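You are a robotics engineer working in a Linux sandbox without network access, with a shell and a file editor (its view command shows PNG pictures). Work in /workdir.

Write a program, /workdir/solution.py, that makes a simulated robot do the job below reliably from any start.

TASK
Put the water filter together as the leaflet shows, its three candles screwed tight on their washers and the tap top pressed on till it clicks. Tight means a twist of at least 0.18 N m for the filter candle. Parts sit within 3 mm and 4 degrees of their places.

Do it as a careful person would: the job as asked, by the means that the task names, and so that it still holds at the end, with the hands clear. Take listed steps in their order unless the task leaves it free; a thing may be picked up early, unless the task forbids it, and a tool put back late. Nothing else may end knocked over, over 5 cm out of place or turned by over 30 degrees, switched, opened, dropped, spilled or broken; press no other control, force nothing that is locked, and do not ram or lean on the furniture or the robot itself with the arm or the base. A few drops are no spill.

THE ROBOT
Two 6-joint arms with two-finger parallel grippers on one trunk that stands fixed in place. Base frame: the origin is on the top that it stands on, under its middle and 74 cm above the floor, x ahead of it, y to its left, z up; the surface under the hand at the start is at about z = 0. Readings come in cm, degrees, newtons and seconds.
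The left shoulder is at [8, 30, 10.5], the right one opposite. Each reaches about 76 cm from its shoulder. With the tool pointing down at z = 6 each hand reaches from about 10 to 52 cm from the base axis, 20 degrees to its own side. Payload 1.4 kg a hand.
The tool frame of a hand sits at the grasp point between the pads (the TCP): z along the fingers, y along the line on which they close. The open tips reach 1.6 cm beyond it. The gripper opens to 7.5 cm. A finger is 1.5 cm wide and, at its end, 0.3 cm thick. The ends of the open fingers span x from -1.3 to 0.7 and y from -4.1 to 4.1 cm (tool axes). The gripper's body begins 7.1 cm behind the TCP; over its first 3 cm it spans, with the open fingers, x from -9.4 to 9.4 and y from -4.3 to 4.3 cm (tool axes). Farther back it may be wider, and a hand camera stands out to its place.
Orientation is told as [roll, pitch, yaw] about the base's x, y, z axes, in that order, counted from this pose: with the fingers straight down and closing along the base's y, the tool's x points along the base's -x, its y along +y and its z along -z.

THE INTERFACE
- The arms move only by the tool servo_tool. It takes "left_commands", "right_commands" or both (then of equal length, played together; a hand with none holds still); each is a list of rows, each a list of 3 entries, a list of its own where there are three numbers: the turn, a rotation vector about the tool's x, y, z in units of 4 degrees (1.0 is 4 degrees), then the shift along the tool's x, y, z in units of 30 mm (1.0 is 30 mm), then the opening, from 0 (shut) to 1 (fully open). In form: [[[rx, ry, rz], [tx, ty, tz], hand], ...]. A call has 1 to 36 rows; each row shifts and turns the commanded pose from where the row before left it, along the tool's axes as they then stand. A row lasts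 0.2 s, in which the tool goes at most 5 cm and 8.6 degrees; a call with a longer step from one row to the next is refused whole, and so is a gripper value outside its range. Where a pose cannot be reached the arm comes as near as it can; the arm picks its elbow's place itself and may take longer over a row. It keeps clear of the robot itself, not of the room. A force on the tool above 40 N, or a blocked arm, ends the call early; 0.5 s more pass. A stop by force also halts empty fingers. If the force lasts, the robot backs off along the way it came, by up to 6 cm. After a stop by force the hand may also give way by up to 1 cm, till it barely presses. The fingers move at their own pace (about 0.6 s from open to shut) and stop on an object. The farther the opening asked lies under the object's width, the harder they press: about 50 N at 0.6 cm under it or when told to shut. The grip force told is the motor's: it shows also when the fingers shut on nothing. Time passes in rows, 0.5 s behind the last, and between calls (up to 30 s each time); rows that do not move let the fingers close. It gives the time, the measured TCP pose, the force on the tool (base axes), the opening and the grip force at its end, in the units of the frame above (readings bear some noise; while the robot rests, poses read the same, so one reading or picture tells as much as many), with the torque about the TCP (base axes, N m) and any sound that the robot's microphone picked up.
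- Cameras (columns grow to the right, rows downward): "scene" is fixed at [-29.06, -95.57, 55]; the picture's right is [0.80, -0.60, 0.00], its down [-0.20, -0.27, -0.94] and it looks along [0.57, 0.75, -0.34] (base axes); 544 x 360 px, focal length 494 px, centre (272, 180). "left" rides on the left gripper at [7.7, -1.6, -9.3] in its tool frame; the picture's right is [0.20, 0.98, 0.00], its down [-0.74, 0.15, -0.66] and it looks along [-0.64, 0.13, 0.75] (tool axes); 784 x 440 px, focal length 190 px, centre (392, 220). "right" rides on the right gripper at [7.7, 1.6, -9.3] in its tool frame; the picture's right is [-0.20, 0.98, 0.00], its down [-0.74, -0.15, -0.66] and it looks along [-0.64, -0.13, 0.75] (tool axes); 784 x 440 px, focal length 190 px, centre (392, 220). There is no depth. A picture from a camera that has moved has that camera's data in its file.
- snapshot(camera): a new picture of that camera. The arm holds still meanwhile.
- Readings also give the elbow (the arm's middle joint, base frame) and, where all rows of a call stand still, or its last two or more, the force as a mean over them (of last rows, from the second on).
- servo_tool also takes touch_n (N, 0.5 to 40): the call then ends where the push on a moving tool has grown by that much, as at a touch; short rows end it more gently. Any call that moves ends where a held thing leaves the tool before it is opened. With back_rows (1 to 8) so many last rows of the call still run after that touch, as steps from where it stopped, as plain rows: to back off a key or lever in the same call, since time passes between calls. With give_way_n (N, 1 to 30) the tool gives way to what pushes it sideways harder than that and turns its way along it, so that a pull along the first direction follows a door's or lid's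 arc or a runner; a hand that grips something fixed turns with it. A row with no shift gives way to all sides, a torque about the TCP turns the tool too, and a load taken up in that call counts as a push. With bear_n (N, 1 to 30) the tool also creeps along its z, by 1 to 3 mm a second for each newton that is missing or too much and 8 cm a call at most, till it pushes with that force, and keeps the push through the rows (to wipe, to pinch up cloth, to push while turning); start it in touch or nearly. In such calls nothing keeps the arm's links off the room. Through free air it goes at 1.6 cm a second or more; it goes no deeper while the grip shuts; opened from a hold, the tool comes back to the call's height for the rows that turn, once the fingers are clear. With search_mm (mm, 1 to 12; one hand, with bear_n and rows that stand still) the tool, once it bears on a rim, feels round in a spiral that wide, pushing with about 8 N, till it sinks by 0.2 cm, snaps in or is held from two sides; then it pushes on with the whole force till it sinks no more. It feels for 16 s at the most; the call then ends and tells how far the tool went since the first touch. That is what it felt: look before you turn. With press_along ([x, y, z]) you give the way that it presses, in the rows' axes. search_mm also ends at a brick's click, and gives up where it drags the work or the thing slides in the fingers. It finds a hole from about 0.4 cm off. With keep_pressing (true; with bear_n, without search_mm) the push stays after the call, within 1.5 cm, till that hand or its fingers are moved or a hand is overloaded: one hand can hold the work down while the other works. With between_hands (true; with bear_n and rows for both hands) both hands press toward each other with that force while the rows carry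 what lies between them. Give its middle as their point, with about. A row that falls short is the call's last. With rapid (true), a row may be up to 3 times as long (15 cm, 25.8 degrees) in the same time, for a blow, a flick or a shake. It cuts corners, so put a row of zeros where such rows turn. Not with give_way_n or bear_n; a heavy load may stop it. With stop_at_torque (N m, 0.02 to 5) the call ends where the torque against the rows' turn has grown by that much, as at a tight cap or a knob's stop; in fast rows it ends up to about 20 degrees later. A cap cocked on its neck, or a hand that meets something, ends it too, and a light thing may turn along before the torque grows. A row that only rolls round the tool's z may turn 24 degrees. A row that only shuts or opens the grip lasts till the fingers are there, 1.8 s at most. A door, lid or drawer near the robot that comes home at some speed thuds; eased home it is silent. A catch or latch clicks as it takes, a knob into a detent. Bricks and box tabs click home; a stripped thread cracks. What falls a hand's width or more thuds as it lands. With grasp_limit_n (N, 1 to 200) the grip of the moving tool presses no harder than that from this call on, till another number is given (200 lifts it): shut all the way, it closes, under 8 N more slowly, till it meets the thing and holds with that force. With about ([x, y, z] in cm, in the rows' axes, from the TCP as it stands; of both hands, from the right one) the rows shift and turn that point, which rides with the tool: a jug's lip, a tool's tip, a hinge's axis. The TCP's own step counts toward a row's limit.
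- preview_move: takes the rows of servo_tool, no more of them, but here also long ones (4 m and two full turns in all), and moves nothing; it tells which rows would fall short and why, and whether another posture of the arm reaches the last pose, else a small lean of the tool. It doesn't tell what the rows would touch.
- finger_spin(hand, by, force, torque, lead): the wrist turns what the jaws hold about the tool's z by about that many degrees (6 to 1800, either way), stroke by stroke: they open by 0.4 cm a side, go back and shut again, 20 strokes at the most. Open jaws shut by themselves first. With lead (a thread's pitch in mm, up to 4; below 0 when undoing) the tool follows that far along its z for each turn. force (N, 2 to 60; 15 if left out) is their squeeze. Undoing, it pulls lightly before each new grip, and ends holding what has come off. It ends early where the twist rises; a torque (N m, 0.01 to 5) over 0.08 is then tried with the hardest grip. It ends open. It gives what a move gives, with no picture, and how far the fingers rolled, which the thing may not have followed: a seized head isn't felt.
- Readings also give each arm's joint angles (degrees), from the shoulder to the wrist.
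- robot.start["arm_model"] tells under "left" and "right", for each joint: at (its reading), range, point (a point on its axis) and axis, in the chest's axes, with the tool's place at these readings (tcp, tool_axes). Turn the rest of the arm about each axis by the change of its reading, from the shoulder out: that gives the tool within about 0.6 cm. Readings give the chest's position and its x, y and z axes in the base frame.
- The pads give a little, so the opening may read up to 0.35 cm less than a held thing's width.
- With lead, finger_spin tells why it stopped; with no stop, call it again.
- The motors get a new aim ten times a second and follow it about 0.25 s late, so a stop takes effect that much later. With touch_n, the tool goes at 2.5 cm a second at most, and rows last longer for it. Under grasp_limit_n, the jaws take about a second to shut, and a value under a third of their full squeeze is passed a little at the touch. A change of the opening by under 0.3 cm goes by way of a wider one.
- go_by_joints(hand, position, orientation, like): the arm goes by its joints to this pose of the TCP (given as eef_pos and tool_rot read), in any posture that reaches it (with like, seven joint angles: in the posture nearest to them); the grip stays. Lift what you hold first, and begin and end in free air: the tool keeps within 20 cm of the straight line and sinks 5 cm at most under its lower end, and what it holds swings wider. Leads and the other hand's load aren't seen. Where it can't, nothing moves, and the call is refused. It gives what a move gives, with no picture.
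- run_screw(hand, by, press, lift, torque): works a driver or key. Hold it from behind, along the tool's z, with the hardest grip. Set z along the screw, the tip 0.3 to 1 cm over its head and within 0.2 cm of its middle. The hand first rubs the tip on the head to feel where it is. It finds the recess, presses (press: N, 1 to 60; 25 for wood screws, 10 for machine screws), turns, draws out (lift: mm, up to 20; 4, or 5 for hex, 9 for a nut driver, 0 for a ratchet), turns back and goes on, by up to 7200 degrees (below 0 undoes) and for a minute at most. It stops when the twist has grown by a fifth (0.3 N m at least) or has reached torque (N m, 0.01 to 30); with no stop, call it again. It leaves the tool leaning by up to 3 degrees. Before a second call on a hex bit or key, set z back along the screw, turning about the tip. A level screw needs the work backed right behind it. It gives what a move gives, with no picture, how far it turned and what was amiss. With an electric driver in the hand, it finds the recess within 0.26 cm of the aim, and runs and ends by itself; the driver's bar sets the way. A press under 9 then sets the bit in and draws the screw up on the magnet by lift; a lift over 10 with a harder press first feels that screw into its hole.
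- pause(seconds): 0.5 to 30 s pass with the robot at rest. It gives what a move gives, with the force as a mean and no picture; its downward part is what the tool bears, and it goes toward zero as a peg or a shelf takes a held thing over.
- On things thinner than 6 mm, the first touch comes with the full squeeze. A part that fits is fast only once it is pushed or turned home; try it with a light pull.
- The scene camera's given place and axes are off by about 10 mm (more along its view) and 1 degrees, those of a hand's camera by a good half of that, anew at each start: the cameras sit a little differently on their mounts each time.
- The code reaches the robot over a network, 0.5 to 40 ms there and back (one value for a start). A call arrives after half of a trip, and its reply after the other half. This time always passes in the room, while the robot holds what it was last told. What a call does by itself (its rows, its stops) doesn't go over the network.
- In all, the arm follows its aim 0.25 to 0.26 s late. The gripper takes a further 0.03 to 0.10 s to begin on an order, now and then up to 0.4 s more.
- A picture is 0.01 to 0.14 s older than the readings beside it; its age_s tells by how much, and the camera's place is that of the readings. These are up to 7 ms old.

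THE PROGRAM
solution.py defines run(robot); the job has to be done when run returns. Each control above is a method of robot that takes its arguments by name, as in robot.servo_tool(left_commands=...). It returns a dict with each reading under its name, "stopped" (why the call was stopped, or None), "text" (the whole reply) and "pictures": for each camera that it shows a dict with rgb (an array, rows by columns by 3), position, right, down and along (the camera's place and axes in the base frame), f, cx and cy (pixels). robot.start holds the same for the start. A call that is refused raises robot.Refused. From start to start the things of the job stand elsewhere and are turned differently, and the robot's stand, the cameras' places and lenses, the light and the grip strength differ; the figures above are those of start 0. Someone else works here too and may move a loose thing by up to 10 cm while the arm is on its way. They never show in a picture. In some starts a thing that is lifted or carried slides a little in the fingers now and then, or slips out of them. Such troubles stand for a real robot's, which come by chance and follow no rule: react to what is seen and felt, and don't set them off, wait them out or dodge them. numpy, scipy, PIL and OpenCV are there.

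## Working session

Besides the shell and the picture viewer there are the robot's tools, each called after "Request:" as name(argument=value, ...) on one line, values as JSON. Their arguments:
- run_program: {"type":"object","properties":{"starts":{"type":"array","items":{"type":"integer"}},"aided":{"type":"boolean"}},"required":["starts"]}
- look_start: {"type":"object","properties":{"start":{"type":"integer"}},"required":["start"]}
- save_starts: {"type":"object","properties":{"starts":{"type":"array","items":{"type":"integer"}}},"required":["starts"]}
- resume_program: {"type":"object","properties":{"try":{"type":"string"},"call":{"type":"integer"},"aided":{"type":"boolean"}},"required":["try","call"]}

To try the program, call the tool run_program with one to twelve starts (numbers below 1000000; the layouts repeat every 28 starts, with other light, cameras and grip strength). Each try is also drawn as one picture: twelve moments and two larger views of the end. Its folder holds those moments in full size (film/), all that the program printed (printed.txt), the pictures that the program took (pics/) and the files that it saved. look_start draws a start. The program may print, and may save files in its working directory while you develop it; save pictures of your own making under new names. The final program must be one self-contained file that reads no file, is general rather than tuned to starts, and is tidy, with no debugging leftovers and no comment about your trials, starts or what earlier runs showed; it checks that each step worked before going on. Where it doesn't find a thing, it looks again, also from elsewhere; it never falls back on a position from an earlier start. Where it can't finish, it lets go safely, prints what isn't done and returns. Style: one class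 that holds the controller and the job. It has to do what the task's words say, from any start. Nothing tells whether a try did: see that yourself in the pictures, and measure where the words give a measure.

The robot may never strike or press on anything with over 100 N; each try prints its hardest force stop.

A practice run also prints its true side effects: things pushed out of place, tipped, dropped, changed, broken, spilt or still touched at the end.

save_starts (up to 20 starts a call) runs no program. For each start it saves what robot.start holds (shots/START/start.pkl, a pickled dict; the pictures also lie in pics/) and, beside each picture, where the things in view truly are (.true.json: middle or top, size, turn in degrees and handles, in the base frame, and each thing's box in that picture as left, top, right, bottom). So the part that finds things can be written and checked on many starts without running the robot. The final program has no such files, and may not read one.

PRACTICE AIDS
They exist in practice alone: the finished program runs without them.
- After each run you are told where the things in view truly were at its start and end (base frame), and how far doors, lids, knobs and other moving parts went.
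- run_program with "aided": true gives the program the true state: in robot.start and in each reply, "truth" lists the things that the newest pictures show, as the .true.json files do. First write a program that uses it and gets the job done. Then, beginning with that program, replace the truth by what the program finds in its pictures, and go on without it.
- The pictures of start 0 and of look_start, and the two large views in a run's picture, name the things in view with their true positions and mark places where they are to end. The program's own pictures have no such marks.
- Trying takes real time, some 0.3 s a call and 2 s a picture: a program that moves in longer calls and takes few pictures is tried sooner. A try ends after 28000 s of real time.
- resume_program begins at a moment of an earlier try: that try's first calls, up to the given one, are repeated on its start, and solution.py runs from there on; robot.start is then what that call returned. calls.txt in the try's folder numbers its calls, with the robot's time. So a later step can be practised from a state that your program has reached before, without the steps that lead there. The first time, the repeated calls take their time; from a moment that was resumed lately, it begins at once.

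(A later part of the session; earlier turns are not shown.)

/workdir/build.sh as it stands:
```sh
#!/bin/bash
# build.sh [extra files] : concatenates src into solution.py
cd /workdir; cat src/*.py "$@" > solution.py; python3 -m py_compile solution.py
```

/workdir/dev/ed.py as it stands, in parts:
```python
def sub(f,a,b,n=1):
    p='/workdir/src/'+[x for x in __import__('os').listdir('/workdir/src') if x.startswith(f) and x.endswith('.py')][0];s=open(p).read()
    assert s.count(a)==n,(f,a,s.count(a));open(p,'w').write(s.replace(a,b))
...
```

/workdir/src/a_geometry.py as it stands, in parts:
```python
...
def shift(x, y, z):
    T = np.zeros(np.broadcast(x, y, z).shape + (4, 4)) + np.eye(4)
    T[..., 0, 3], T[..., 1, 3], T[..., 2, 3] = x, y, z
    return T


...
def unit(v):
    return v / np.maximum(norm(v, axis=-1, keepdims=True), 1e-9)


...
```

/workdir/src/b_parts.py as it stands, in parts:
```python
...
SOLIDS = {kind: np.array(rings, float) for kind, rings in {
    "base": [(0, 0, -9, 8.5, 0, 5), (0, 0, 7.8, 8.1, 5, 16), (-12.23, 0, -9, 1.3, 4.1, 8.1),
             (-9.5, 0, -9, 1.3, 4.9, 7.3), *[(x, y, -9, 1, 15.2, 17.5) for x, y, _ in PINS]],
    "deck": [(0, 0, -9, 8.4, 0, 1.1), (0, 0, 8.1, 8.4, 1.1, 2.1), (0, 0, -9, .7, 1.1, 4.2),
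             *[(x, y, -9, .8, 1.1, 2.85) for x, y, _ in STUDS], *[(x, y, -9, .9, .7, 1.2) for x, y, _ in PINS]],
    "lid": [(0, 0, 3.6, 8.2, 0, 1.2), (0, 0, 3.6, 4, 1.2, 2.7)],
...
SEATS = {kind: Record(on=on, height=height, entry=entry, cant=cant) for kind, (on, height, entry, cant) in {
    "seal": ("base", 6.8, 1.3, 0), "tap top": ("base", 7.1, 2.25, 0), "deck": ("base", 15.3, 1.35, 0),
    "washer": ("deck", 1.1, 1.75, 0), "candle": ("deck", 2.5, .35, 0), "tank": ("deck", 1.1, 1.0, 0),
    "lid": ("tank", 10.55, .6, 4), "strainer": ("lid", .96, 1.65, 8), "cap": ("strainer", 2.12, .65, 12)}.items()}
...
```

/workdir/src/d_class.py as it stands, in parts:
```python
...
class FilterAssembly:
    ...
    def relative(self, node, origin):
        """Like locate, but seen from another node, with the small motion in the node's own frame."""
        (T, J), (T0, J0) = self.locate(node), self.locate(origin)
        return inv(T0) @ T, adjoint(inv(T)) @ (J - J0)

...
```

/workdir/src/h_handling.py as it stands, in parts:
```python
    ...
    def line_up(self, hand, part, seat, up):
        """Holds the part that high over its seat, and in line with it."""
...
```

```bash
cd /workdir; cat src/g_planning.py src/h_handling.py
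```

```text
    # ------------------------------------------------------------ choosing grips

    def ease(self, hand, part, hold, tools, rises):
        """How freely the hand can hold the part with each tool pose, raised by these heights (below 0: not at all)."""
        ease = np.full(len(tools), 2.0)
        for up in rises:
            i = np.flatnonzero(ease > 0)
            q = self.joints_for(hand, shift(0, 0, up) @ tools[i])
            i, q = i[joint_margin(q) > 1], q[joint_margin(q) > 1]
            before, ease = ease[i], np.full(len(ease), -1.0)
            if len(i):
                ease[i] = np.minimum(before, self.clearance(hand, q, hold.width + hold.play, ignore=[part], fine=1.4))
        away = (heading(tools[:, :2, 1]) - heading(tools[:, :2, 3] - shoulder(hand)[:2, 3]) + 90) % 360 - 180
        comfort = 1 - (abs(away) / 150) ** 1.5 - abs(lean(tools) - 14) / 100
        return np.where(ease > 0, ease * (0.6 + 0.4 * comfort) * (1 - abs(tools[:, 2, 1])), -1)

    def grip_eases(self, hand, part, T, rises, leaning=False):
        """The ease for each stance, tilt and yaw of the grip, with the part at T.

        Only a part that has fallen over is held with the fingers leaning back.
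        """
        hold = HOLDS[part.kind]
        ways = stances(hold, leaning)
        way, tilts, yaws = grid(np.arange(len(ways)), TILTS, YAWS).T
        tools = squared(T) @ turn(2, yaws) @ grip_pose(hold, tilts, *ways[way.astype(int)].T)
        tried = ((tilts >= 0) | lies(self.pose(part))) & (tools[:, 2, 2] < -0.2) & (abs(tools[:, 2, 1]) < 0.35)
        eases = np.full(len(tools), -1.0)
        eases[tried] = self.ease(hand, part, hold, tools[tried], rises)
        return eases.reshape(-1, len(TILTS), len(YAWS))

    def pick_eases(self, hand, part):
        T = self.pose(part)
        return self.grip_eases(hand, part, T, self.rises(part, part.parent), not part.parent and stands(T))

    def rises(self, part, on):
        """The least and the greatest height at which a part is held over the part it goes on (None: the table)."""
        return [0, 4] if on is None else [0.3, 10.5 if part.kind == "tank" else SEATS[part.kind].entry + 2]

    def best_grip(self, hand, part, picks, places, turned=None):
        """The easiest way to take a part and to set it down, given the ease of each."""
        both = np.minimum(picks[..., None], places[:, :, None]) + 0.2 * (picks[..., None] + places[:, :, None])
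        if turned is not None:
            both[:, :, abs((YAWS - YAWS[:, None] - turned + 60) % 120 - 60) > 5] = -9
        way, tilt, pick, _ = np.unravel_index(both.argmax(), both.shape)
        hold, ease = HOLDS[part.kind], min(both.max() / 1.4, picks[way, tilt, pick] + 0.2)
        side, roll = stances(hold, True)[way]
        grip, square = (turn(2, YAWS[pick]) @ grip_pose(hold, TILTS[tilt], side, r) for r in (roll, 0))
        return Record(hand=hand, part=part, ease=ease, hold=hold, grip=grip, square=square)

    def side_plan(self, part):
        """The easiest grip across the middle of a part that lies, or that stands on its head and is to lie."""
        T, hold = self.pose(part), SIDE_HOLDS[part.kind]
        tilts, yaws, skews = (grid(TILTS, heading(T[:2, 2]) + np.array([0, 180]), np.linspace(-1, 1, 9) * hold.skew)
                              if lies(T) else grid(TILTS, YAWS, [0])).T
        tools, square = (shift(*middle(part.kind, T)[:2], 0) @ turn(2, yaws + skew) @ grip_pose(hold, tilts)
                         for skew in (skews, 0))
        worth = 1 - abs(tilts - 10) / 150 - abs(skews) / 80 if lies(T) else np.minimum(abs(tilts) / 32, 1) ** 2
        eases = np.array([self.ease(hand, part, hold, tools, self.rises(part, None)) * worth for hand in SIDES])
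        hand, best = np.unravel_index(eases.argmax(), eases.shape)
        return Record(hand=list(SIDES)[hand], part=part, ease=eases.max(), hold=hold, spot=None,
                      grip=inv(squared(T)) @ tools[best], square=inv(squared(T)) @ square[best])

    def lying_seat(self, hand, part):
        """A place and a direction to lay the held part in, from which it can be taken to its seat.

        Where the hand cannot tilt far enough, the part is let go at a slant, from which it tips over.
        """
        kind, (x, _, z), best = part.kind, part.pose[:3, 2], (0.2, None)
        level, seat = np.degrees(np.arctan(-z / x)), self.next_seat(kind)
        flat, slanted = (on_table(kind, tool_pose(YAWS[::2], tilt) @ part.pose) for tilt in (level, np.clip(level, -34, 30)))
        places = self.supposing(part, flat[0], lambda: {h: self.seat_eases(h, part, seat) for h in SIDES})

        def onward():
            return max(0.25, *(self.best_grip(h, part, self.pick_eases(h, part), places[h]).ease for h in SIDES))
        for spot in shift(*self.free_spots(part)[:40].T, 0):
            eases = self.ease(hand, part, self.arms[hand].hold, spot @ slanted @ inv(part.pose), self.rises(part, None))
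            for i in np.flatnonzero(eases > best[0]):
                worth = min(eases[i], self.supposing(part, spot @ flat[i], onward))
                if worth > best[0]:
                    best = worth, Record(on=None, pose=spot @ slanted[i], rest=spot @ flat[i])
            if best[0] > 1:
                break
        return best[1]

    def seat_eases(self, hand, part, seat):
        """Like grip_eases at the seat, where a canted part makes up for a hand that is tilted too little."""
        upright = self.grip_eases(hand, part, self.seat_pose(seat), self.rises(part, seat.on))
        eases = upright.copy()
        for steps in range(1, SEATS[part.kind].cant // 4 + 1):
            eases[:, :-steps] = np.maximum(eases[:, :-steps], upright[:, steps:] * cant_worth(part.kind, 4 * steps))
        return eases

    def direct_plan(self, part, seat):
        turned = heading(self.seat_pose(seat)[:2, 0]) - heading(self.pose(part)[:2, 0]) if part.kind == "deck" else None
        plans = [self.best_grip(hand, part, self.pick_eases(hand, part), self.seat_eases(hand, part, seat), turned)
                 for hand in SIDES]
        return max(plans, key=lambda plan: plan.ease + 0.3 * (plan.hand == "left" and plan.ease > 0.9))

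    def free_spots(self, part):
        """Places on the table with room round them for the part, the best first."""
        room = distance_transform_edt((self.clutter == 0) & (TABLE[..., 1] < self.wall) & (TABLE[..., 0] > 14))
        for other in self.parts:
            for x, y, _, radius, *_ in solids(other.kind, other.pose) if other is not part and not other.parent else []:
                room = np.minimum(room, norm(TABLE - (x, y), axis=-1) - radius)
        room = room[::3, ::3] - max(SOLIDS[part.kind][0, 3], bounding_ball(part.kind)[0][2])
        spots, room = TABLE[::3, ::3][room > 2.5], room[room > 2.5]
        way = norm(spots - self.pose(part)[:2, 3], axis=1) + 2 * abs(norm(spots - [6, 30], axis=1) - 40)
        return spots[np.argsort(way / 10 - np.minimum(room, 6))]

    def supposing(self, part, T, question):
        """The answer to the question if the part rested on the table at this pose."""
        before, (part.parent, part.pose) = (part.parent, part.pose), (None, T)
        answer = question()
        part.parent, part.pose = before
        return answer

    def relay_plan(self, part, worth):
        """A way to stand the part at another spot, for which the function tells how much that is worth."""
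        picks, best = {hand: self.pick_eases(hand, part) for hand in SIDES}, Record(ease=-9)
        hands = [hand for hand in SIDES if picks[hand].max() > 0]
        for spot in self.free_spots(part)[:60] if hands else []:
            plan = max((self.best_grip(hand, part, picks[hand], self.grip_eases(
                hand, part, shift(*spot, 0), self.rises(part, None))) for hand in hands), key=lambda plan: plan.ease)
            if plan.ease > best.ease + 0.05:
                plan.ease, plan.spot = min(plan.ease, self.supposing(part, shift(*spot, 0), worth)), spot
                best = max(best, plan, key=lambda plan: plan.ease)
            if best.ease > 1.2:
                break
        return best

    def drag_plan(self, worth):
        """A way to slide the filter a little, to a pose of which the function tells how much it is worth."""
        base, (tilts, yaws) = self.all_of("base")[0], grid(TILTS[TILTS >= 0], YAWS).T
        grips = shift(*TAP) @ turn(2, yaws) @ grip_pose(TAP_HOLD, tilts)
        eases = {hand: self.ease(hand, None, TAP_HOLD, base.pose @ grips, [0, 4]) for hand in SIDES}
        hand, plans = max(SIDES, key=lambda hand: eases[hand].max()), [Record(ease=-9)]
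        grip, riders = grips[eases[hand].argmax()], [part for part in self.parts if part.parent]
        for x, y, yaw in grid([0, -3.4, 3.4], [0, -3.4, 3.4], [0, 24, -24]):
            goal = shift(x, y, 0) @ base.pose @ turn(2, yaw)
            q = self.joints_for(hand, np.array(between(base.pose @ grip, goal @ grip, 1, 5)))
            if self.clearance(hand, q, load=(base, inv(grip)), ignore=riders).min() > 0.4:
                ease = min(eases[hand].max(), self.supposing(base, goal, worth), 1.2) - np.hypot(x, y) / 50
                plans.append(Record(hand=hand, part=base, ease=ease, grip=grip, goal=goal))
        return max(plans, key=lambda plan: plan.ease)

    def easing_move(self, part, seat):
        """The best move that makes a part easier to fit: of the part itself, or of another that is in the way."""
        def access():
            return max(self.pick_eases(hand, part).max() for hand in SIDES)
        moves, now = [self.relay_plan(part, lambda: self.direct_plan(part, seat).ease)], access()
        if not stands(self.pose(part)) and moves[0].ease < 0.7:
            moves.append(self.side_plan(part))
        for other in self.parts if now < 0.8 else []:
            if (other is not part and not other.parent and other.kind != "base"
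                    and self.supposing(other, shift(-99, 0, 0), access) > now + 0.4):
                moves.append(self.relay_plan(other, access))
        if max(now, *(move.ease for move in moves)) < 0.2:
            moves.append(self.drag_plan(access))
        return max(moves, key=lambda move: move.ease)

    def turn_seat(self, hand, part, seat):
        """Turns and cants the seat the way that suits the hand that holds the part; gives the ease of that."""
        yaws, cants = grid(np.arange(0, 360, 120 if part.kind == "deck" and seat.on else 5),
                           np.arange(0, SEATS[part.kind].cant + 1 if seat.on else 1, 4)).T
        toward = turn(2, heading(part.pose[1, :2]) - 90) @ shift(0, 0, SEATS[part.kind].entry)
        raised = shift(0, 0, SOLIDS[part.kind][:, 3].max() * np.sin(cants * DEG))
        poses = shift(*seat.place) @ turn(2, yaws) @ toward @ raised @ turn(1, -cants) @ inv(toward)
        tools = self.pose(seat.on) @ poses @ inv(part.pose)
        ease = self.ease(hand, part, self.arms[hand].hold, tools, self.rises(part, seat.on))
        best = (ease * cant_worth(part.kind, cants)).argmax()
        seat.pose, seat.rest = poses[best], shift(*seat.place) @ turn(2, yaws[best])
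        return ease.max()

    # ------------------------------------------------------------ taking and placing

    def confirm(self, hand, *parts):
        """Looks, and insists that these parts are where they are thought to be."""
        parts = [self.whole(part) for part in parts if part]
        before = [self.pose(part) for part in parts]
        for part in parts:
            part.missed = 0
        self.look(hand)
        for part, T in zip(parts, before):
            if part.missed or norm((self.pose(part) - T)[:3, 3]) > 2:
                raise Setback("the %s is not where it was" % part.kind)

    def come_near(self, hand, goal, *parts):
        """Goes to the goal (a function of the estimate), with a look at the parts on the way."""
        stops = [shift(0, 0, up) @ goal() @ shift(0, 0, -back) for up, back in ((6, 5), (3, 7), (0, 9), (9, 0), (0, 5))]
        free = self.clearance(hand, self.joints_for(hand, np.array(stops)), load=self.load(hand)) > 1.5
        if free.any() and norm((self.pose(hand) - goal())[:3, 3]) > 12:
            self.go(hand, stops[free.argmax()])
            self.confirm(hand, *parts)
        self.go(hand, goal())
        self.confirm(hand, *parts)

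    def pick(self, plan):
        """Takes a part and lifts it."""
        hand, part, arm, hold = plan.hand, plan.part, self.arms[plan.hand], plan.hold
        lift = self.rises(part, part.parent)[-1]

        def tool(up):
            return shift(0, 0, up) @ squared(self.pose(part)) @ plan.grip
        self.park(OTHER[hand])
        arm.hold, arm.gap = hold, hold.width + hold.play
        above = min(SOLIDS[part.kind][:, 5].max() - hold.low + 2, lift) if stands(self.pose(part)) else lift
        self.come_near(hand, lambda: tool(above), part)
        self.settle(hand, tool(0.2))
        self.confirm(hand, part)
        for _ in range(3):
            if norm((self.pose(hand) - tool(0))[:3, 3]) > 0.13:
                self.settle(hand, tool(0))
        self.insist_on_arrival(hand, tool(0), 0.4)
        if hold.low < 0.5:
            self.slide(hand, tool(-0.6), 0.3)
        self.set_gap(hand, 0)
        self.note("shut", hand, part)
        if not self.grips(hand):
            part.missed, part.upset = 1, 2
            raise Setback("the fingers missed the %s" % part.kind)
        self.attach(part, hand)
        arm.held, part.pose = part, inv(plan.square) @ plan.grip @ part.pose
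        self.centre_in_fingers(part)
        part.gripped = part.pose
        self.settle(hand, shift(0, 0, lift) @ self.pose(hand), within=3)
        self.confirm(hand, part)

    def centre_in_fingers(self, part):
        """Closing fingers draw a part to their middle, and shake it a little."""
        pinch = inv(part.pose) @ PINCH
        self.loosen(part, adjoint(pinch) @ spread([0.05, 0.3, 0.05], [2, 1.2, 2]) @ adjoint(pinch).T)
        point, across = np.r_[unit(pinch[:2, 3]) * HOLDS[part.kind].radius, pinch[2, 3]], part.pose[1, :3]
        row, off = np.r_[across, np.cross(point, across)], apply(part.pose, point)[1]
        self.learn(self.relative(part, part.parent)[1], np.outer(row, row) / 0.05 ** 2, -row * off / 0.05 ** 2)

    def seat_pose(self, seat, up=0.0):
        return self.pose(seat.on) @ shift(0, 0, up) @ seat.pose

    def off_seat(self, part, seat):
        """The small motion that leads from the seat to the part."""
        return as_motion(inv(self.seat_pose(seat)) @ self.pose(part))

    def hover(self, hand, part, seat):
        """Brings the held part over its seat."""
        top = self.rises(part, seat.on)[-1]
        self.come_near(hand, lambda: self.seat_pose(seat, top) @ inv(part.pose), seat.on and part, seat.on)

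    def line_up(self, hand, part, seat, up):
        """Holds the part that high over its seat, and in line with it."""
        self.settle(hand, self.seat_pose(seat, up) @ inv(part.pose))
        self.confirm(hand, part, seat.on)
        for _ in range(3):
            self.note("hover", hand, part, seat)
            if norm(self.off_seat(part, seat)[:2]) < 0.11:
                break
            self.settle(hand, self.seat_pose(seat, up) @ inv(part.pose))

    def lower(self, hand, part, seat, up, wiggle=0.0):
        """Aims the part at that height over its seat, circling if asked; gives the height that it reaches."""
        poses = self.line(hand, self.seat_pose(seat, up) @ inv(part.pose), 0.3)
        if wiggle:
            share = np.linspace(0, 1, 21)
            radius, angle = wiggle * np.minimum(1, np.minimum(2 * share, 8 - 8 * share)), 5 * np.pi * share
            poses += list(shift(radius * np.cos(angle), radius * np.sin(angle), 0) @ poses[-1])
        stopped = self.play(hand, poses)
        self.note("lower", hand, part, seat, up, wiggle)
        if stopped:
            raise Setback("the %s hand was stopped (%s)" % (hand, stopped))
        return self.off_seat(part, seat)[2]

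    def insert(self, hand, part, seat):
        """Leads the part down into its seat; where it stays on the rim, it is eased in or lifted and led in anew."""
        entry = SEATS[part.kind].entry
        for _ in range(4):
            self.line_up(hand, part, seat, entry + 0.55)
            for up in np.linspace(entry, -0.35, 2 + int(entry + 0.2))[1:]:
                if not any(self.lower(hand, part, seat, up, wiggle) < max(up + 0.35, 0.2) for wiggle in (0, 0.3, 0.5)):
                    break
            if self.off_seat(part, seat)[2] < max(0.2, entry / 4):
                return
            self.look(hand)
        raise Setback("the %s does not go in" % part.kind, regrip=True)

    def press_till_click(self, hand, part, seat):
        for up in (-0.7, -1.1, -1.6, -2.2):
            if "snap" in self.heard:
                return
            self.lower(hand, part, seat, up)
        if "snap" not in self.heard:
            raise Setback("the %s does not click" % part.kind, regrip=True)

    def release(self, hand, part, seat):
        """Takes the push off a part and lets go of it."""
        arm = self.arms[hand]
        self.slide(hand, self.pose(hand))
        self.set_gap(hand, arm.hold.width + arm.hold.play)
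        arm.held, seat.pose = None, seat.rest
        self.put(part, seat.on, seat.pose, spread(0.25, [3, 3, 1]) if seat.on else on_level(part.kind, seat.pose, 0.3, 2))
        if seat.on:
            self.loosen_stack(0.05)

    def draw_back(self, hand):
        self.settle(hand, self.clear_of(hand, self.pose(hand), 3.5), within=2.2)

    def loosen_stack(self, by):
        """Allows for the filter having been nudged along the table."""
        self.loosen(self.all_of("base")[0], spread([by, by, 0], [0, 0, 9 * by]))

    def sits_right(self, hand, part, seat):
        """Tells, if need be from several sides, whether a part that was let go sits as it should."""
        self.draw_back(hand)
        for count in range(4):
            fit = (self.inspect(hand, part) if count else self.look(hand)).fits[part.at]
            off = self.off_seat(part, seat)
            self.note("seated", hand, part, seat)
            right = (norm(off[:2]) < (0.2 if part.kind in LOOSE_FITS else 0.35) and off[2] < 0.2
                     and norm(off[3:5]) < 1.2 * DEG + 0.1 / SOLIDS[part.kind][0, 3])
            if right and fit and fit.good:
                break
            self.loosen(part, spread(0.15, [2, 2, 0.5]))
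        if part.missed and part.kind != "tank":
            self.lose(part)
            return False
        if right:
            matrix = inv(spread([0.06, 0.06, 0.02], [0.2, 0.2, 90]))
            self.learn(self.relative(part, seat.on)[1], matrix, -matrix @ off)
        return right

    def lose(self, part):
        """Takes it that the part has fallen on the table."""
        below = shift(*self.pose(part)[:2, 3], 0)
        self.put(part, None, below, on_level(part.kind, below, 0.3, 2))
        part.missed, part.upset, part.fell, part.sureness = 2, 3, True, 0

    def drag(self, plan):
        """Slides the filter along the table by its tap."""
        hand, base, gap = plan.hand, plan.part, TAP_HOLD.width + TAP_HOLD.play
        self.park(OTHER[hand])
        self.arms[hand].gap = gap
        self.come_near(hand, lambda: shift(0, 0, 4) @ base.pose @ plan.grip, base)
        self.settle(hand, base.pose @ plan.grip)
        self.set_gap(hand, 0)
        self.slide(hand, plan.goal @ plan.grip, 0.4)
        self.set_gap(hand, gap)
        self.put(base, None, plan.goal, on_level("base", plan.goal, 0.7, 5))
        self.draw_back(hand)
        self.confirm(hand, base)

    def set_down(self, hand, part, spot=None):
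        """Puts the held part on the table: at this spot, or at the first free one that the hand gets at."""
        if self.arms[hand].hold is HOLDS[part.kind]:
            seats = (make_seat(None, (*at, 0)) for at in (self.free_spots(part) if spot is None else [spot]))
            seat = next((seat for seat in seats if self.turn_seat(hand, part, seat) > 0.4), None)
        else:
            seat = self.lying_seat(hand, part)
        if not seat:
            raise Setback("there is no room to set the %s down" % part.kind)
        self.hover(hand, part, seat)
        self.lower(hand, part, seat, -0.3)
        self.release(hand, part, seat)
        part.upset = 2 * lies(part.pose)
        self.draw_back(hand)
        self.confirm(hand, part)
```

```bash
cd /workdir; cat src/i_screwing.py src/j_job.py; cat dev/harness.py dev/x6.py
```

```text
    # ------------------------------------------------------------ screwing

    def best_stroke(self, hand, candle):
        """The grip and the two yaws between which the hand can turn a candle farthest."""
        ease, strokes = self.grip_eases(hand, candle, self.pose(candle), [0])[0], []
        for count in range(3, 14):
            spans = np.array([np.roll(ease, -k, 1) for k in range(count)])
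            worth = np.minimum(spans.min(0) - 1.1, 0) * 100 + 10 * count + 10 * spans.mean(0)
            tilt, first = np.unravel_index(worth.argmax(), worth.shape)
            strokes.append(Record(worth=worth.max(), hand=hand, grip=grip_pose(HOLDS["candle"], TILTS[tilt]),
                                  end=YAWS[first], start=YAWS[first] + 10 * (count - 1)))
        return max(strokes, key=lambda stroke: stroke.worth)

    def last_yaw(self, stroke, candle):
        """The yaw at which a stroke must end at the latest, for the sake of the joints."""
        yaws = np.arange(stroke.start, stroke.end - 9, -1.0)
        q = self.joints_for(stroke.hand, shift(*self.pose(candle)[:3, 3]) @ turn(2, yaws) @ stroke.grip)
        yaws = yaws[np.cumprod(joint_margin(q + self.arms[stroke.hand].trim) > 1) > 0]
        if len(yaws) < 15:
            raise Setback("the %s hand cannot turn the candle" % stroke.hand)
        return yaws[-1]

    def swing(self, stroke, candle, start, end, sink=0.0, **options):
        """Swings the hand round the candle's axis; gives the yaw reached and the twist against the hand."""
        hand, yaws = stroke.hand, np.linspace(start, end, int(abs(end - start) / 7.5) + 2)[1:]
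        tools = shift(*self.pose(candle)[:3, 3] - [0, 0, sink]) @ turn(2, yaws) @ stroke.grip
        stopped = self.play(hand, link_frames(hand, self.joints_for(hand, tools) + self.arms[hand].trim)[6], **options)
        if stopped and "torque" not in stopped:
            raise Setback("the %s hand was stopped (%s)" % (hand, stopped))
        reached = end + (heading(self.pose(hand)[:2, 1]) - 90 - end + 180) % 360 - 180 if stopped else end
        self.note("swing", hand, candle, reached)
        return reached, np.inf if stopped else self.reply[hand + "_torque"][2]

    def tighten(self, stroke, candle, yaw, last):
        """Turns on in small steps, while the twist holds up; tells whether it has become tight."""
        twists = []
        while yaw - 3 >= last and len(twists) < 8:
            yaw, twist = self.swing(stroke, candle, yaw, yaw - 3, 0.1)
            twists.append(twist)
            if len(twists) >= 4 and np.mean(twists[-3:]) > 0.32 or len(twists) >= 3 and np.mean(twists[-3:]) < 0.08:
                break
        return yaw, len(twists) >= 4 and np.mean(twists[-4:]) > 0.22

    def screw(self, candle):
        """Turns a candle, stroke by stroke, until it is tight."""
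        stroke = max((self.best_stroke(hand, candle) for hand in SIDES), key=lambda s: s.worth + 20 * (s.hand == "left"))
        hand, gap, turned = stroke.hand, HOLDS["candle"].width + 1.3, 0

        def tool():
            return shift(*self.pose(candle)[:3, 3]) @ turn(2, stroke.start) @ stroke.grip
        self.park(OTHER[hand])
        self.arms[hand].gap = gap
        self.come_near(hand, lambda: self.clear_of(hand, tool(), 3), candle)
        while not candle.tight:
            if turned > 2400:
                raise Setback("the candle does not get tight", gravity=4)
            yaw, last, left = stroke.start, self.last_yaw(stroke, candle), candle.pose[2, 3] - THREAD_END
            end = max(stroke.end, last)
            self.settle(hand, tool())
            self.set_gap(hand, 0)
            while yaw > end and not candle.tight:
                goal = max(yaw - 30, end) if left < 0.14 else end
                yaw, twist = self.swing(stroke, candle, yaw, goal, 0.1, stop_at_torque=0.25)
                if twist > 0.16:
                    yaw, candle.tight = self.tighten(stroke, candle, yaw, last)
            self.set_gap(hand, gap)
            turned += stroke.start - yaw
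            candle.pose = shift(0, 0, -min(PITCH * (stroke.start - yaw) / 360, max(left, 0))) @ candle.pose
            self.loosen(candle, spread([0.01, 0.01, 0.04], 0.1))
            self.loosen_stack(0.4 if candle.tight else 0.05)
            if candle.tight:
                self.draw_back(hand)
            else:
                self.swing(stroke, candle, yaw, stroke.start)
            self.confirm(hand, candle, candle.parent)
            self.note("stroke", turned, candle.pose[:3, 3])

    def screw_down(self, candle):
        """Screws a candle tight, and sees that it has come down on its washer."""
        self.search("base")
        if not candle.tight:
            self.screw(candle)
        for _ in range(2):
            self.inspect(self.busy_hand(), candle.parent)
        if candle.pose[2, 3] > THREAD_END + 0.2:
            candle.tight = False
            raise Setback("the candle binds above its washer")

    # ------------------------------------------------------------ the steps of the leaflet

    def centred(self, kind, on):
        """The middle of a part's seat; a part with much play makes up for how far those below it are off."""
        off, below = np.zeros(3), on
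        while kind in LOOSE_FITS and below.parent:
            off, below = off + self.pose(below.parent)[:3, :2] @ below.pose[:2, 3], below.parent
        return -off @ self.pose(on)[:3, :3] * min(0.6, 0.1 / (norm(off) + 1e-9))

    def next_seat(self, kind):
        """The seat for a part of this kind; of the three studs, the farthest free one."""
        on, taken = self.all_of(SEATS[kind].on)[0], [part.seat.place[:2] for part in self.all_of(kind) if part.seat]
        places = [TAP] if kind in ("seal", "tap top") else STUDS if COUNTS[kind] == 3 else [self.centred(kind, on)]
        places = [at for at in places if all(norm(np.subtract(at[:2], other)) > 1 for other in taken)]
        at = max(places, key=lambda at: norm((apply(self.pose(on), at) - shoulder("left")[:3, 3])[:2]))
        return make_seat(on, (*at[:2], SEATS[kind].height))

    def holder(self):
        return next((hand for hand, arm in self.arms.items() if arm.held), None)

    def fetch(self, kind, seat):
        """Takes up a part of this kind with a grip that suits its seat, if need be by way of another spot."""
        for _ in range(4):
            self.search(kind)
            loose = [part for part in self.all_of(kind) if not part.seat and (part.parent or not part.missed)]
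            for part in loose:
                if part.upset and kind in FALLEN_MARKS and not part.parent:
                    self.study(part)
            plan = max((self.direct_plan(part, seat) for part in [p for p in loose if p.parent] or loose),
                       key=lambda plan: plan.ease)
            relay = self.easing_move(plan.part, seat) if plan.ease < 0.7 else plan
            if relay.ease < max(plan.ease + 0.2, 0.15):
                break
            self.note("plan", relay)
            if relay.part.kind == "base":
                self.drag(relay)
            else:
                self.pick(relay)
                self.set_down(relay.hand, relay.part, relay.spot)
        self.note("plan", plan)
        if plan.ease < 0.15:
            self.inspect(self.viewing_hand(plan.part), plan.part)
            raise Setback("no hand can take the %s to its place" % kind)
        self.pick(plan)

    def place(self, kind):
        """Takes a part of this kind to its seat and lets go of it there."""
        self.search("base")
        seat = self.next_seat(kind)
        if not self.holder():
            self.fetch(kind, seat)
        hand = self.holder()
        part = self.arms[hand].held
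        if self.turn_seat(hand, part, seat) < 0.1:
            self.set_down(hand, part)
            raise Setback("the %s needs another grip" % kind)
        self.park(OTHER[hand])
        self.hover(hand, part, seat)
        self.heard = ""
        self.insert(hand, part, seat)
        if kind == "tap top":
            self.press_till_click(hand, part, seat)
        self.release(hand, part, seat)
        return hand, part, seat

    def fit(self, kind):
        """Places a part of this kind until it sits right, and screws it down if it is a candle."""
        for _ in range(4):
            for arm in self.arms.values():
                arm.refused, arm.stumbles = np.zeros((0, 6)), []
            hand, part, seat = self.persist(kind, self.place, kind)
            if self.persist(kind, self.sits_right, hand, part, seat) or "snap" in self.heard and part.parent:
                part.seat = seat
                return self.persist(kind, self.screw_down, part) if kind == "candle" else None
            self.note("setback", Setback("does not sit right"))
        raise Setback("the %s does not sit right" % kind)

    def recover(self, kind, afresh):
        """After a setback: gets the hands free, and finds again what has moved or fallen."""
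        for hand, arm in self.arms.items():
            if arm.held and not self.grips(hand):
                self.lose(arm.held)
                arm.held = None
            elif arm.held and arm.held.missed:
                self.put(arm.held, hand, arm.held.gripped, self.mishap(arm.held))
            if not arm.held and not arm.gap:
                self.set_gap(hand, self.reply[hand + "_finger_gap"] + 1.5)
            if not self.is_parked(hand):
                self.slide(hand, self.clear_of(hand, self.pose(hand), 4))
                self.look(hand)
            if arm.held and (afresh or arm.held.kind != kind):
                self.set_down(hand, arm.held)

    def shun_stumbles(self):
        """A posture in which things have gone wrong twice is shunned."""
        for hand, arm in self.arms.items():
            if any(abs(arm.q - q).max() < 3 for q in arm.stumbles) and not self.is_parked(hand):
                arm.refused = np.vstack([arm.refused, arm.q])
            arm.stumbles.append(arm.q)

    def persist(self, kind, step, *arguments):
        """Does a step, and after a setback tries it anew."""
        troubles = []
        while sum(trouble.gravity for trouble in troubles) < 10:
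            try:
                if troubles:
                    self.recover(kind, troubles[-1].regrip or len(troubles) % 3 == 0)
                return step(*arguments)
            except (Setback, ValueError) as trouble:
                self.note("setback", trouble)
                troubles.append(trouble if isinstance(trouble, Setback) else Setback("no plan: %s" % trouble))
                self.shun_stumbles()
        raise troubles[-1]

    def park_both(self):
        for hand in SIDES:
            self.park(hand)

    def withdraw(self):
        """Sets down what is still held and folds both arms away."""
        try:
            if self.holder():
                self.persist(None, self.recover, None, True)
            self.persist(None, self.park_both)
        except Setback as setback:
            print("The arms are not folded away: %s." % setback)
            for hand, arm in self.arms.items():
                if arm.held:
                    self.slide(hand, shift(0, 0, -self.pose(arm.held)[2, 3]) @ self.pose(hand), touch_n=6)
                    self.set_gap(hand, FULL_GAP)

    def assemble(self):
        steps = list(STEPS)
        try:
            self.survey()
            while steps:
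                self.note("step", steps[0])
                self.fit(steps[0])
                steps.pop(0)
            print("The water filter is put together.")
        except Setback as setback:
            print("Not fitted: %s (%s)." % (", ".join(steps), setback))
        self.withdraw()


def run(robot):
    FilterAssembly(robot).assemble()


# ---- development harness
import pickle, os, time, traceback, copy
class Recorder:
    def __init__(s, robot, n=0):
        s.r = robot; s.start = robot.start; s.Refused = robot.Refused; s.n = n; s.log = []; s.last={}; s.hands=None
        s.log.append(('start', None, s.strip(robot.start)))
    def watch(s, r):
        if 'left_eef_pos' in r: s.hands=(r['left_eef_pos'],r['right_eef_pos'])
        for t in r.get('truth',[]):
            if t['name'] in NAMES and t['tilt']>20 and (t['name'],round(t['centre'][0]),round(t['centre'][1])) not in s.last:
                s.last[t['name'],round(t['centre'][0]),round(t['centre'][1])]=1;say(s.n,'TIPPED',t)
            if t['name'] in NAMES and COUNTS[NAMES[t['name']]]==1:
                old=s.last.get(t['name']);s.last[t['name']]=t
                if old and old['foot_top_z'][0]<.1 and t['foot_top_z'][0]<.1 and norm(np.subtract(old['centre'],t['centre']))>1: say(s.n,'MOVED',t['name'],old['centre'],t['centre'],old['yaw'],t['yaw'],t['tilt'],s.hands)
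    def strip(s, r):
        r = dict(r); r['pictures'] = {k: {a: b for a, b in p.items() if a != 'rgb'} for k, p in r.get('pictures', {}).items()}
        return r
    def __getattr__(s, name):
        def call(**kw):
            s.n += 1; r = getattr(s.r, name)(**kw); s.log.append((name, kw, s.strip(r)))
            if 'leant' in r['text']: say(s.n,'LEANT',[l for l in r['text'].split(chr(10)) if 'leant' in l])
            if r.get('heard') or r['stopped']: say(s.n,name,'HEARD',r.get('heard'),'STOPPED',r['stopped'])
            s.watch(r)
            return r
        return call
def state(job): return {**{k: v for k, v in vars(job).items() if k not in ('robot', 'room')},'sightings':[Record(hand=s.hand,q=s.q,round=s.round) for s in job.sightings]}
NAMES={'water filter base':'base','tap seal':'seal','tap top':'tap top','candle deck':'deck','sealing washer':'washer','upper tank':'tank','filter lid':'lid','strainer cup':'strainer','filler cap':'cap','filter candle':'candle'}
def true_pose(t):
    k=NAMES[t['name']];c=np.array(t['centre'],float);c[2]=t['foot_top_z'][0]
    if k=='base': return shift(*c)@turn(2,t['yaw']+90)@shift(1.79,0,0)
    if k=='deck': return shift(*c)@turn(2,t['yaw']+90)@shift(-.8,0,0)
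    return shift(*c)
np.set_printoptions(linewidth=200,suppress=True,precision=2)
def truth_of(job,part):
    ts=[t for t in job.robot.log[-1][2].get('truth',[]) if NAMES.get(t['name'])==part.kind]
    return min(ts,key=lambda t:norm(true_pose(t)[:3,3]-job.pose(part)[:3,3]),default=None)
def fs(f): return 'none' if f is None else f'n{f.count} sh{f.share:.2f} col{f.colours:.2f} sur{f.surprise:.0f}{f" m{f.marks}:{f.marks_share:.2f}" if f.marks>3 else ""} {"ok" if f.good else "BAD"}'
def draw(job,view,sc=2):
    im=cv2.resize(cv2.convertScaleAbs(view.rgb[:,:,::-1]*(1-.3*(view.free[...,None]==0)),alpha=1.3),None,fx=sc,fy=sc,interpolation=cv2.INTER_CUBIC)
    C=job.pose(job.arms[view.hand].camera)
    for p in job.parts:
        e=expected_edges(view,C,p.kind,job.pose(p),job.scene(p))
        if e is None: continue
        u=project(view,apply(inv(C)@job.pose(p),e.points));off,ok=edge_offsets(view,u,e,2)
        for a,o,g in zip(u,off,ok): cv2.circle(im,tuple(int(b) for b in ((a+.5)*sc-.5).round()),1,(0,255,0) if g and abs(o)<.8 else (0,255,255) if g else (0,0,255),-1)
    return im
import collections
RECENT=collections.deque(maxlen=3)
def say(*a):
    open('notes.txt','a').write(' '.join(str(x) for x in a)+'\n')
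def sounds(job):
    return job.reply.get('heard','')
class Dev(FilterAssembly):
    pictures=True
    def note(s,*a):
        try: s.note2(*a)
        except Exception: say('NOTE FAILED',traceback.format_exc(limit=-1))
    def note2(s,what,*a):
        n=s.robot.n
        if what=='look':
            hand,view=a
            say(n,'look',hand,'; '.join(p.kind+' '+fs(f) for p in s.parts for f in [view.fits.get(p.at)] if f and (not f.good or p.parent==hand or norm(s.pose(p)[:3,3]-s.pose(hand)[:3,3])<14)))
            if s.pictures: cv2.imwrite(f'o{n:04d}.jpg',draw(s,view))
        elif what=='swing':
            hand,part,yaw=a;t=truth_of(s,part);b=truth_of(s,part.parent)
            say(n,'swing',round(yaw),s.reply[hand+'_torque'][2],s.reply[hand+'_contact_force'],t and (t['yaw'],t['foot_top_z'][0],t['tilt']),b and (b['yaw'],b['tilt']))
        elif what=='shut':
            hand,part=a;say(n,'shut',s.reply[hand+'_finger_gap'],s.reply[hand+'_grip_force'],s.reply[hand+'_contact_force'],'tip',round(apply(s.pose(hand),finger_pieces(2)[0])[:,2].min()-s.pose(part)[2,3],2),[(t['centre'],t['tilt']) for t in [truth_of(s,part)] if t])
        elif what in('hover','lower','seated'):
            hand,part,seat=a[:3];e=s.off_seat(part,seat);t,b=truth_of(s,part),seat.on and truth_of(s,seat.on)
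            M,J=s.relative(part,seat.on);sg=np.sqrt(np.diag(J@s.covariance@J.T))
            tr=None
            if t and b:
                U=min([true_pose(b)@turn(2,a) for a in (0,120,240)],key=lambda U:norm(U[:2,0]-s.pose(seat.on)[:2,0])) if seat.on.kind in PERIODS else shift(*true_pose(b)[:3,3])@turn(2,heading(s.pose(seat.on)[:2,0]))
                tr=(inv(U@seat.pose)@true_pose(t))[:3,3]
            say(n,what,part.kind,'est',e[:3],(e[3:]/DEG).round(1),'sig',sg[:3],'true',tr,t and t['tilt'],b and b['tilt'],'F',s.reply[hand+'_contact_force'],*[round(x,2) for x in a[3:]])
        elif what=='study':
            p,v,fits,m=a;t=truth_of(s,p);b=m.argmin();names=['up','down']+[str(y) for y in range(0,360,15)];W=rests(p.kind)[:,:3,2]
            if len(m)<len(W): W=np.delete(W,1,0);names.remove('down')
            o=np.where(W@W[b]<.7,m,99).argmin()
            C=s.pose(s.arms[v.hand].camera);w=C[:3,3]-middle(p.kind,s.pose(p))
            say(n,'STUDY',p.kind,names[b],round(m[b],2),'next',names[o],round(m[o],2),'dist',round(norm(w)),'along',round(unit(w)@W[b],2),t and (t['tilt'],t['yaw']))
            v.sightings=None;pickle.dump((v,C,s.pose(p),p.kind,getattr(p,'laid',None)),open(f'st_{n:04d}.pkl','wb'))
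        elif what=='mount':
            if a[1] is None or a[1].share<.9: say(n,'MOUNT',a[0],a[1] and (round(a[1].share,2),round(a[1].misfit,2)),a[2])
        elif what=='mishap':
            p,f,o=a;say(n,'MISHAP',p.kind,getattr(p.parent,'kind',p.parent),fs(f),'->',fs(o),o.motion[:3],(o.motion[3:]/DEG).round(1))
        elif what=='settle':
            d=norm((s.pose(a[0])-a[1])[:3,3])
            if d>.6: say(n,'MISS',round(d,2),s.reply[a[0]+'_contact_force'])
        elif what=='plan':
            p=a[0];say(n,'plan',p.part.kind,s.pose(p.part)[:3,3].round(1),p.hand,round(p.ease,2),('DRAG',p.goal[:2,3],heading(p.goal[:2,0])) if p.part.kind=='base' else 'side' if p.hold is not HOLDS[p.part.kind] else '','tilt',round(lean(p.grip)),'yaw',round(heading(p.grip[:2,1])-90),getattr(p,'spot',''))
        elif what=='step':
            s.steps=getattr(s,'steps',-1)+1;s.checkpoint(str(s.steps));say(n,'STEP',a[0],'t',s.reply['time_s'],'cpu',round(time.process_time()))
        elif what=='setback':
            say(n,'SETBACK',a[0],[f.name for f in traceback.extract_tb(a[0].__traceback__)][1:]);s.checkpoint(f's{n}')
            for m,blob in RECENT: open(f'lk_{m:04d}.pkl','wb').write(blob)
        elif what!='try': say(n,what,*a)
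    def look(s,hand,picture=None):
        picture=picture or s.robot.snapshot(camera=hand)["pictures"][hand]
        st=state(s);RECENT.append((s.robot.n,pickle.dumps((st,hand,picture,s.robot.log[-1][2].get('truth')))))
        return super().look(hand,picture)
    def checkpoint(s,name,**more):
        pickle.dump((state(s),s.robot.n,more),open(f'ck_{name}.pkl','wb'));say('checkpoint',name,'call',s.robot.n)
def resume(robot,run,name):
    st,n,more=pickle.load(open(f'/workdir/runs/{run}/ck_{name}.pkl','rb'))
    job=Dev.__new__(Dev);vars(job).update(st);job.room=None
    f=f'/workdir/runs/{run}/sightings.pkl'
    job.sightings=[Record(**{k:np.unpackbits(v).reshape(440,784).astype('f4') if k in('wood','surely','open') else v for k,v in d.items()}) for d in pickle.load(open(f,'rb'))][:len(job.sightings)]
    job.robot=Recorder(robot,n);return job,Record(**more)
def guarded(f):
    def run(robot):
        box=[]
        try: f(robot,box)
        except Exception: traceback.print_exc(limit=-3)
        if box: pickle.dump([{k:np.packbits(v>0) if k in('wood','surely','open') else v for k,v in vars(x).items()} for x in box[0].sightings],open('sightings.pkl','wb'))
        if box: pickle.dump(box[0].robot.log,open('log.pkl','wb'));box[0].checkpoint('end')
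    return run
@guarded
def run(robot,box):
    job=Dev(Recorder(robot));box.append(job)
    job.assemble()
```

```bash
cd /workdir; cat dev/errs.py; python3 dev/errs.py 034 036 038 039 041 042 | tail -30; for d in runs/04[12]_start638 runs/03*_start638; do [ -f $d/notes.txt ] && grep -n "tank" $d/notes.txt | grep -E "hover|lower|seated|SETBACK|plan" | cut -c1-220 | head -50; done
```

```text
import re,glob,sys,numpy as np,collections
np.set_printoptions(linewidth=200,suppress=True,precision=2)
E=collections.defaultdict(list)
for f in sorted(sum([glob.glob(f'runs/{b}_*/notes.txt') for b in sys.argv[1:]],[])):
    cur=None;rounds=0;prev=''
    for l in open(f):
        m=re.match(r'(\d+) (hover|lower|seated) ([a-z ]+) est \[(.*?)\] \[(.*?)\] sig \[.*?\] true (\[(.*?)\]|None)',l)
        if not m: continue
        what,kind=m[2],m[3]
        if what=='hover' and m[7]: last=np.array(m[4].split(),float)-np.array(m[7].split(),float)
        if what=='lower' and prev=='hover':
            rounds+=1
            if rounds==1: first=last
        if what=='seated' and rounds: E[kind].append((*first,rounds,int(f.split('start')[1].split('/')[0])));rounds=0
        prev=what
for k,v in E.items():
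    v=np.array(v);print(f'{k:9s}',len(v),'mean',v[:,:3].mean(0),'sd',v[:,:3].std(0),'max',abs(v[:,:3]).max(0),'rounds',np.bincount(v[:,3].astype(int))[1:],[(int(r[4]),r[:3].round(1).tolist()) for r in v if r[3]>1])
seal      60 mean [-0.06  0.02 -0.08] sd [0.09 0.09 0.04] max [0.44 0.3  0.17] rounds [55  3  1  0  1] [(90, [-0.2, 0.1, -0.1]), (613, [-0.3, 0.3, 0.0]), (627, [-0.1, -0.2, 0.0]), (639, [-0.1, -0.1, -0.1]), (644, [-0.0, -0.1, -0.1])]
tap top   58 mean [-0.03  0.01 -0.03] sd [0.07 0.07 0.05] max [0.18 0.15 0.14] rounds [58] []
deck      57 mean [-0.08  0.03  0.13] sd [0.1  0.07 0.12] max [0.3  0.23 0.32] rounds [57] []
washer    171 mean [ 0.02 -0.01  0.01] sd [0.09 0.08 0.04] max [0.26 0.24 0.12] rounds [169   1   0   0   1] [(615, [0.2, -0.1, 0.1]), (643, [0.2, -0.1, 0.1])]
candle    170 mean [0.02 0.01 0.02] sd [0.08 0.09 0.05] max [0.22 0.3  0.25] rounds [168   2] [(624, [0.1, -0.0, 0.2]), (642, [0.2, 0.1, 0.0])]
tank      57 mean [-0.22 -0.04  0.11] sd [0.12 0.11 0.09] max [0.66 0.47 0.43] rounds [53  0  0  1  2  0  0  0  0  0  0  0  1] [(76, [-0.4, 0.1, 0.4]), (91, [-0.5, 0.0, 0.2]), (617, [-0.4, -0.5, 0.3]), (638, [-0.7, -0.2, 0.4])]
lid       56 mean [ 0.   -0.06  0.14] sd [0.07 0.07 0.07] max [0.19 0.22 0.34] rounds [56] []
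strainer  56 mean [0.07 0.03 0.22] sd [0.12 0.09 0.29] max [0.32 0.22 0.77] rounds [56] []
cap       56 mean [ 0.23 -0.04  0.56] sd [0.22 0.12 0.32] max [0.59 0.3  0.98] rounds [56] []
364:508 plan tank [43.5 31.6  0. ] left 1.72  tilt 48 yaw 10 
373:523 hover tank est [-0.2  -0.    1.41] [ 0.2  0.6 -0.1] sig [0.09 0.08 0.08] true [0.39 0.15 1.  ] 2 0 F [0.8, -0.1, 0.5]
374:524 hover tank est [-0.14 -0.05  1.43] [ 0.   0.5 -0.1] sig [0.09 0.08 0.08] true [0.52 0.11 1.  ] 1 0 F [-0.1, -0.3, -0.5]
375:525 hover tank est [-0.14 -0.05  1.43] [ 0.   0.5 -0.1] sig [0.09 0.08 0.08] true [0.52 0.11 1.  ] 1 0 F [0.5, -0.5, -0.9]
376:527 lower tank est [-0.12 -0.1   1.07] [ 0.2 -0.7 -0.2] sig [0.09 0.08 0.08] true [0.44 0.07 1.  ] 0 0 F [-0.8, 1.9, 1.2] 0.32 0
377:528 lower tank est [ 0.46 -0.1   1.02] [ 0.  -1.6 -0.4] sig [0.09 0.08 0.08] true [0.88 0.09 0.8 ] 1 0 F [1.0, 1.1, 0.4] 0.32 0.3
378:529 lower tank est [ 0.43 -0.17  0.98] [-0.1 -1.7 -0.3] sig [0.09 0.08 0.08] true [ 0.84 -0.05  0.8 ] 1 0 F [-1.7, 0.3, -1.5] 0.32 0.5
381:532 hover tank est [ 0.06 -0.1   1.65] [-0.1 -0.6  0. ] sig [0.09 0.08 0.08] true [0.66 0.08 1.5 ] 0 0 F [-0.5, 0.8, -2.1]
382:533 hover tank est [ 0.05 -0.13  1.67] [-0.1 -0.6 -0.1] sig [0.09 0.08 0.08] true [0.66 0.08 1.5 ] 0 0 F [0.3, -0.1, -2.3]
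383:534 hover tank est [-0.02 -0.02  1.58] [ 0.  -0.2  0.1] sig [0.09 0.08 0.08] true [0.66 0.08 1.3 ] 1 0 F [0.2, -0.1, -0.4]
384:535 lower tank est [0.42 0.02 1.01] [ 0.1 -1.5 -0. ] sig [0.09 0.08 0.08] true [0.97 0.13 0.9 ] 1 0 F [-1.0, 0.3, -1.6] 0.32 0
385:536 lower tank est [ 0.62 -0.06  1.05] [-0.  -1.8 -0.4] sig [0.09 0.08 0.08] true [1.11 0.09 0.8 ] 1 0 F [-0.2, -0.1, 0.0] 0.32 0.3
386:537 lower tank est [ 0.61 -0.02  1.04] [-0.  -1.7 -0.2] sig [0.09 0.08 0.08] true [1.11 0.09 0.8 ] 1 0 F [-0.4, 0.3, -1.5] 0.32 0.5
389:540 hover tank est [ 0.03 -0.12  1.55] [-0.4 -0.1 -0.2] sig [0.09 0.08 0.08] true [0.66 0.08 1.3 ] 1 0 F [-1.4, 0.0, -3.7]
390:541 hover tank est [ 0.02 -0.06  1.52] [-0.4 -0.1  0. ] sig [0.09 0.08 0.08] true [0.66 0.08 1.3 ] 1 0 F [0.2, 0.2, -2.3]
391:542 lower tank est [ 0.39 -0.04  1.07] [-0.1 -1.2 -0.2] sig [0.09 0.08 0.08] true [0.97 0.13 0.9 ] 0 0 F [-0.2, 0.1, 0.5] 0.32 0
392:543 lower tank est [ 0.54 -0.1   1.08] [-0.2 -1.6 -0.4] sig [0.09 0.08 0.08] true [1.06 0.18 0.9 ] 1 0 F [-0.1, -0.7, -0.3] 0.32 0.3
393:544 lower tank est [0.59 0.01 1.04] [-0.1 -1.5 -0.3] sig [0.09 0.08 0.08] true [1.11 0.09 0.9 ] 1 0 F [-0.8, -0.2, -0.8] 0.32 0.5
396:547 hover tank est [0.09 0.05 1.6 ] [-0.2 -0.2  0. ] sig [0.09 0.08 0.08] true [0.79 0.26 1.4 ] 1 0 F [-1.5, 0.3, -2.7]
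397:548 lower tank est [0.37 0.02 1.08] [ 0.  -0.8 -0.1] sig [0.09 0.08 0.08] true [1.01 0.27 1.  ] 0 0 F [-0.1, -0.3, 0.0] 0.32 0
398:549 lower tank est [ 0.47 -0.07  1.07] [-0.  -1.3 -0.3] sig [0.09 0.08 0.08] true [1.06 0.18 0.9 ] 0 0 F [-0.2, -0.3, 0.0] 0.32 0.3
399:550 lower tank est [0.55 0.01 1.1 ] [-0.1 -1.3 -0.2] sig [0.09 0.08 0.08] true [1.11 0.09 0.9 ] 0 0 F [-0.4, -0.5, -0.3] 0.32 0.5
401:551 SETBACK the tank does not go in ['place', 'insert']
406:558 lower tank est [0.45 0.1  0.14] [ 0.2 -0.8 -0.1] sig [0.36 0.39 0.09] true None 0 None F [0.2, 0.2, -0.3] -0.3 0.0
409:562 plan tank [44.5 36.3  0. ] left 1.72  tilt 48 yaw 20 
417:576 hover tank est [-0.07  0.05  1.45] [ 0.4  0.8 -0.6] sig [0.09 0.08 0.08] true [0.21 0.08 1.3 ] 1 0 F [0.1, -0.1, -0.9]
418:577 lower tank est [-0.05 -0.12  0.5 ] [ 0.   0.3 -0.1] sig [0.09 0.08 0.08] true [ 0.18 -0.06  0.5 ] 0 0 F [-0.8, 0.9, -3.0] 0.32 0
419:578 lower tank est [-0.05 -0.13  0.  ] [-0.   0.1 -0.3] sig [0.09 0.08 0.08] true [ 0.18 -0.06 -0.  ] 0 0 F [-0.2, 0.4, 1.5] -0.35 0
422:582 seated tank est [ 0.01  0.01 -0.01] [ 0.   0.3 -0. ] sig [0.1  0.06 0.06] true [ 0.18 -0.06 -0.  ] 0 0 F [0.3, 0.3, 0.0]
```

```bash
cd /workdir; cp -r src /tmp/src_bak7; cat dev/ed.py; cat > dev/_e.py <<'EOF'
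from ed import *
sub('h', '''        """Leads the part down into its seat; where it stays on the rim, it is eased in or lifted and led in anew."""
        entry = SEATS[part.kind].entry
        for _ in range(4):
            self.line_up(''', '''        """Leads the part down into its seat; where it stays on the rim, it is eased in or lifted and led in anew.

        A wide part's distance from the camera is the least sure, so each new try aims nearer or farther.
        """
        entry, aim = SEATS[part.kind].entry, seat.pose
        way = unit((self.relative(self.arms[hand].camera, seat.on)[0] - aim)[:2, 3]) * SOLIDS[part.kind][0, 3]
        for nearer in (0.012 * (part.kind == "tank"), 0.04, 0.06, -0.03):
            seat.pose = shift(*way * nearer, 0) @ aim
            self.line_up(''')
EOF
cd dev && python3 _e.py && cd .. && ./build.sh dev/harness.py dev/x6.py && ls -d runs/*start638 runs/*start617 runs/*start76 runs/*start91
```

```text
def sub(f,a,b,n=1):
    p='/workdir/src/'+[x for x in __import__('os').listdir('/workdir/src') if x.startswith(f) and x.endswith('.py')][0];s=open(p).read()
    assert s.count(a)==n,(f,a,s.count(a));open(p,'w').write(s.replace(a,b))
def cut(f,a,b,new):
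    """replaces from the start of a up to (not including) b"""
    p='/workdir/src/'+[x for x in __import__('os').listdir('/workdir/src') if x.startswith(f) and x.endswith('.py')][0];s=open(p).read()
    i=s.index(a);j=s.index(b,i+1) if b else len(s);open(p,'w').write(s[:i]+new+s[j:])
runs/029_start76
runs/036_start76
runs/036_start91
runs/038_start617
runs/041_start638
runs/042_start638
```

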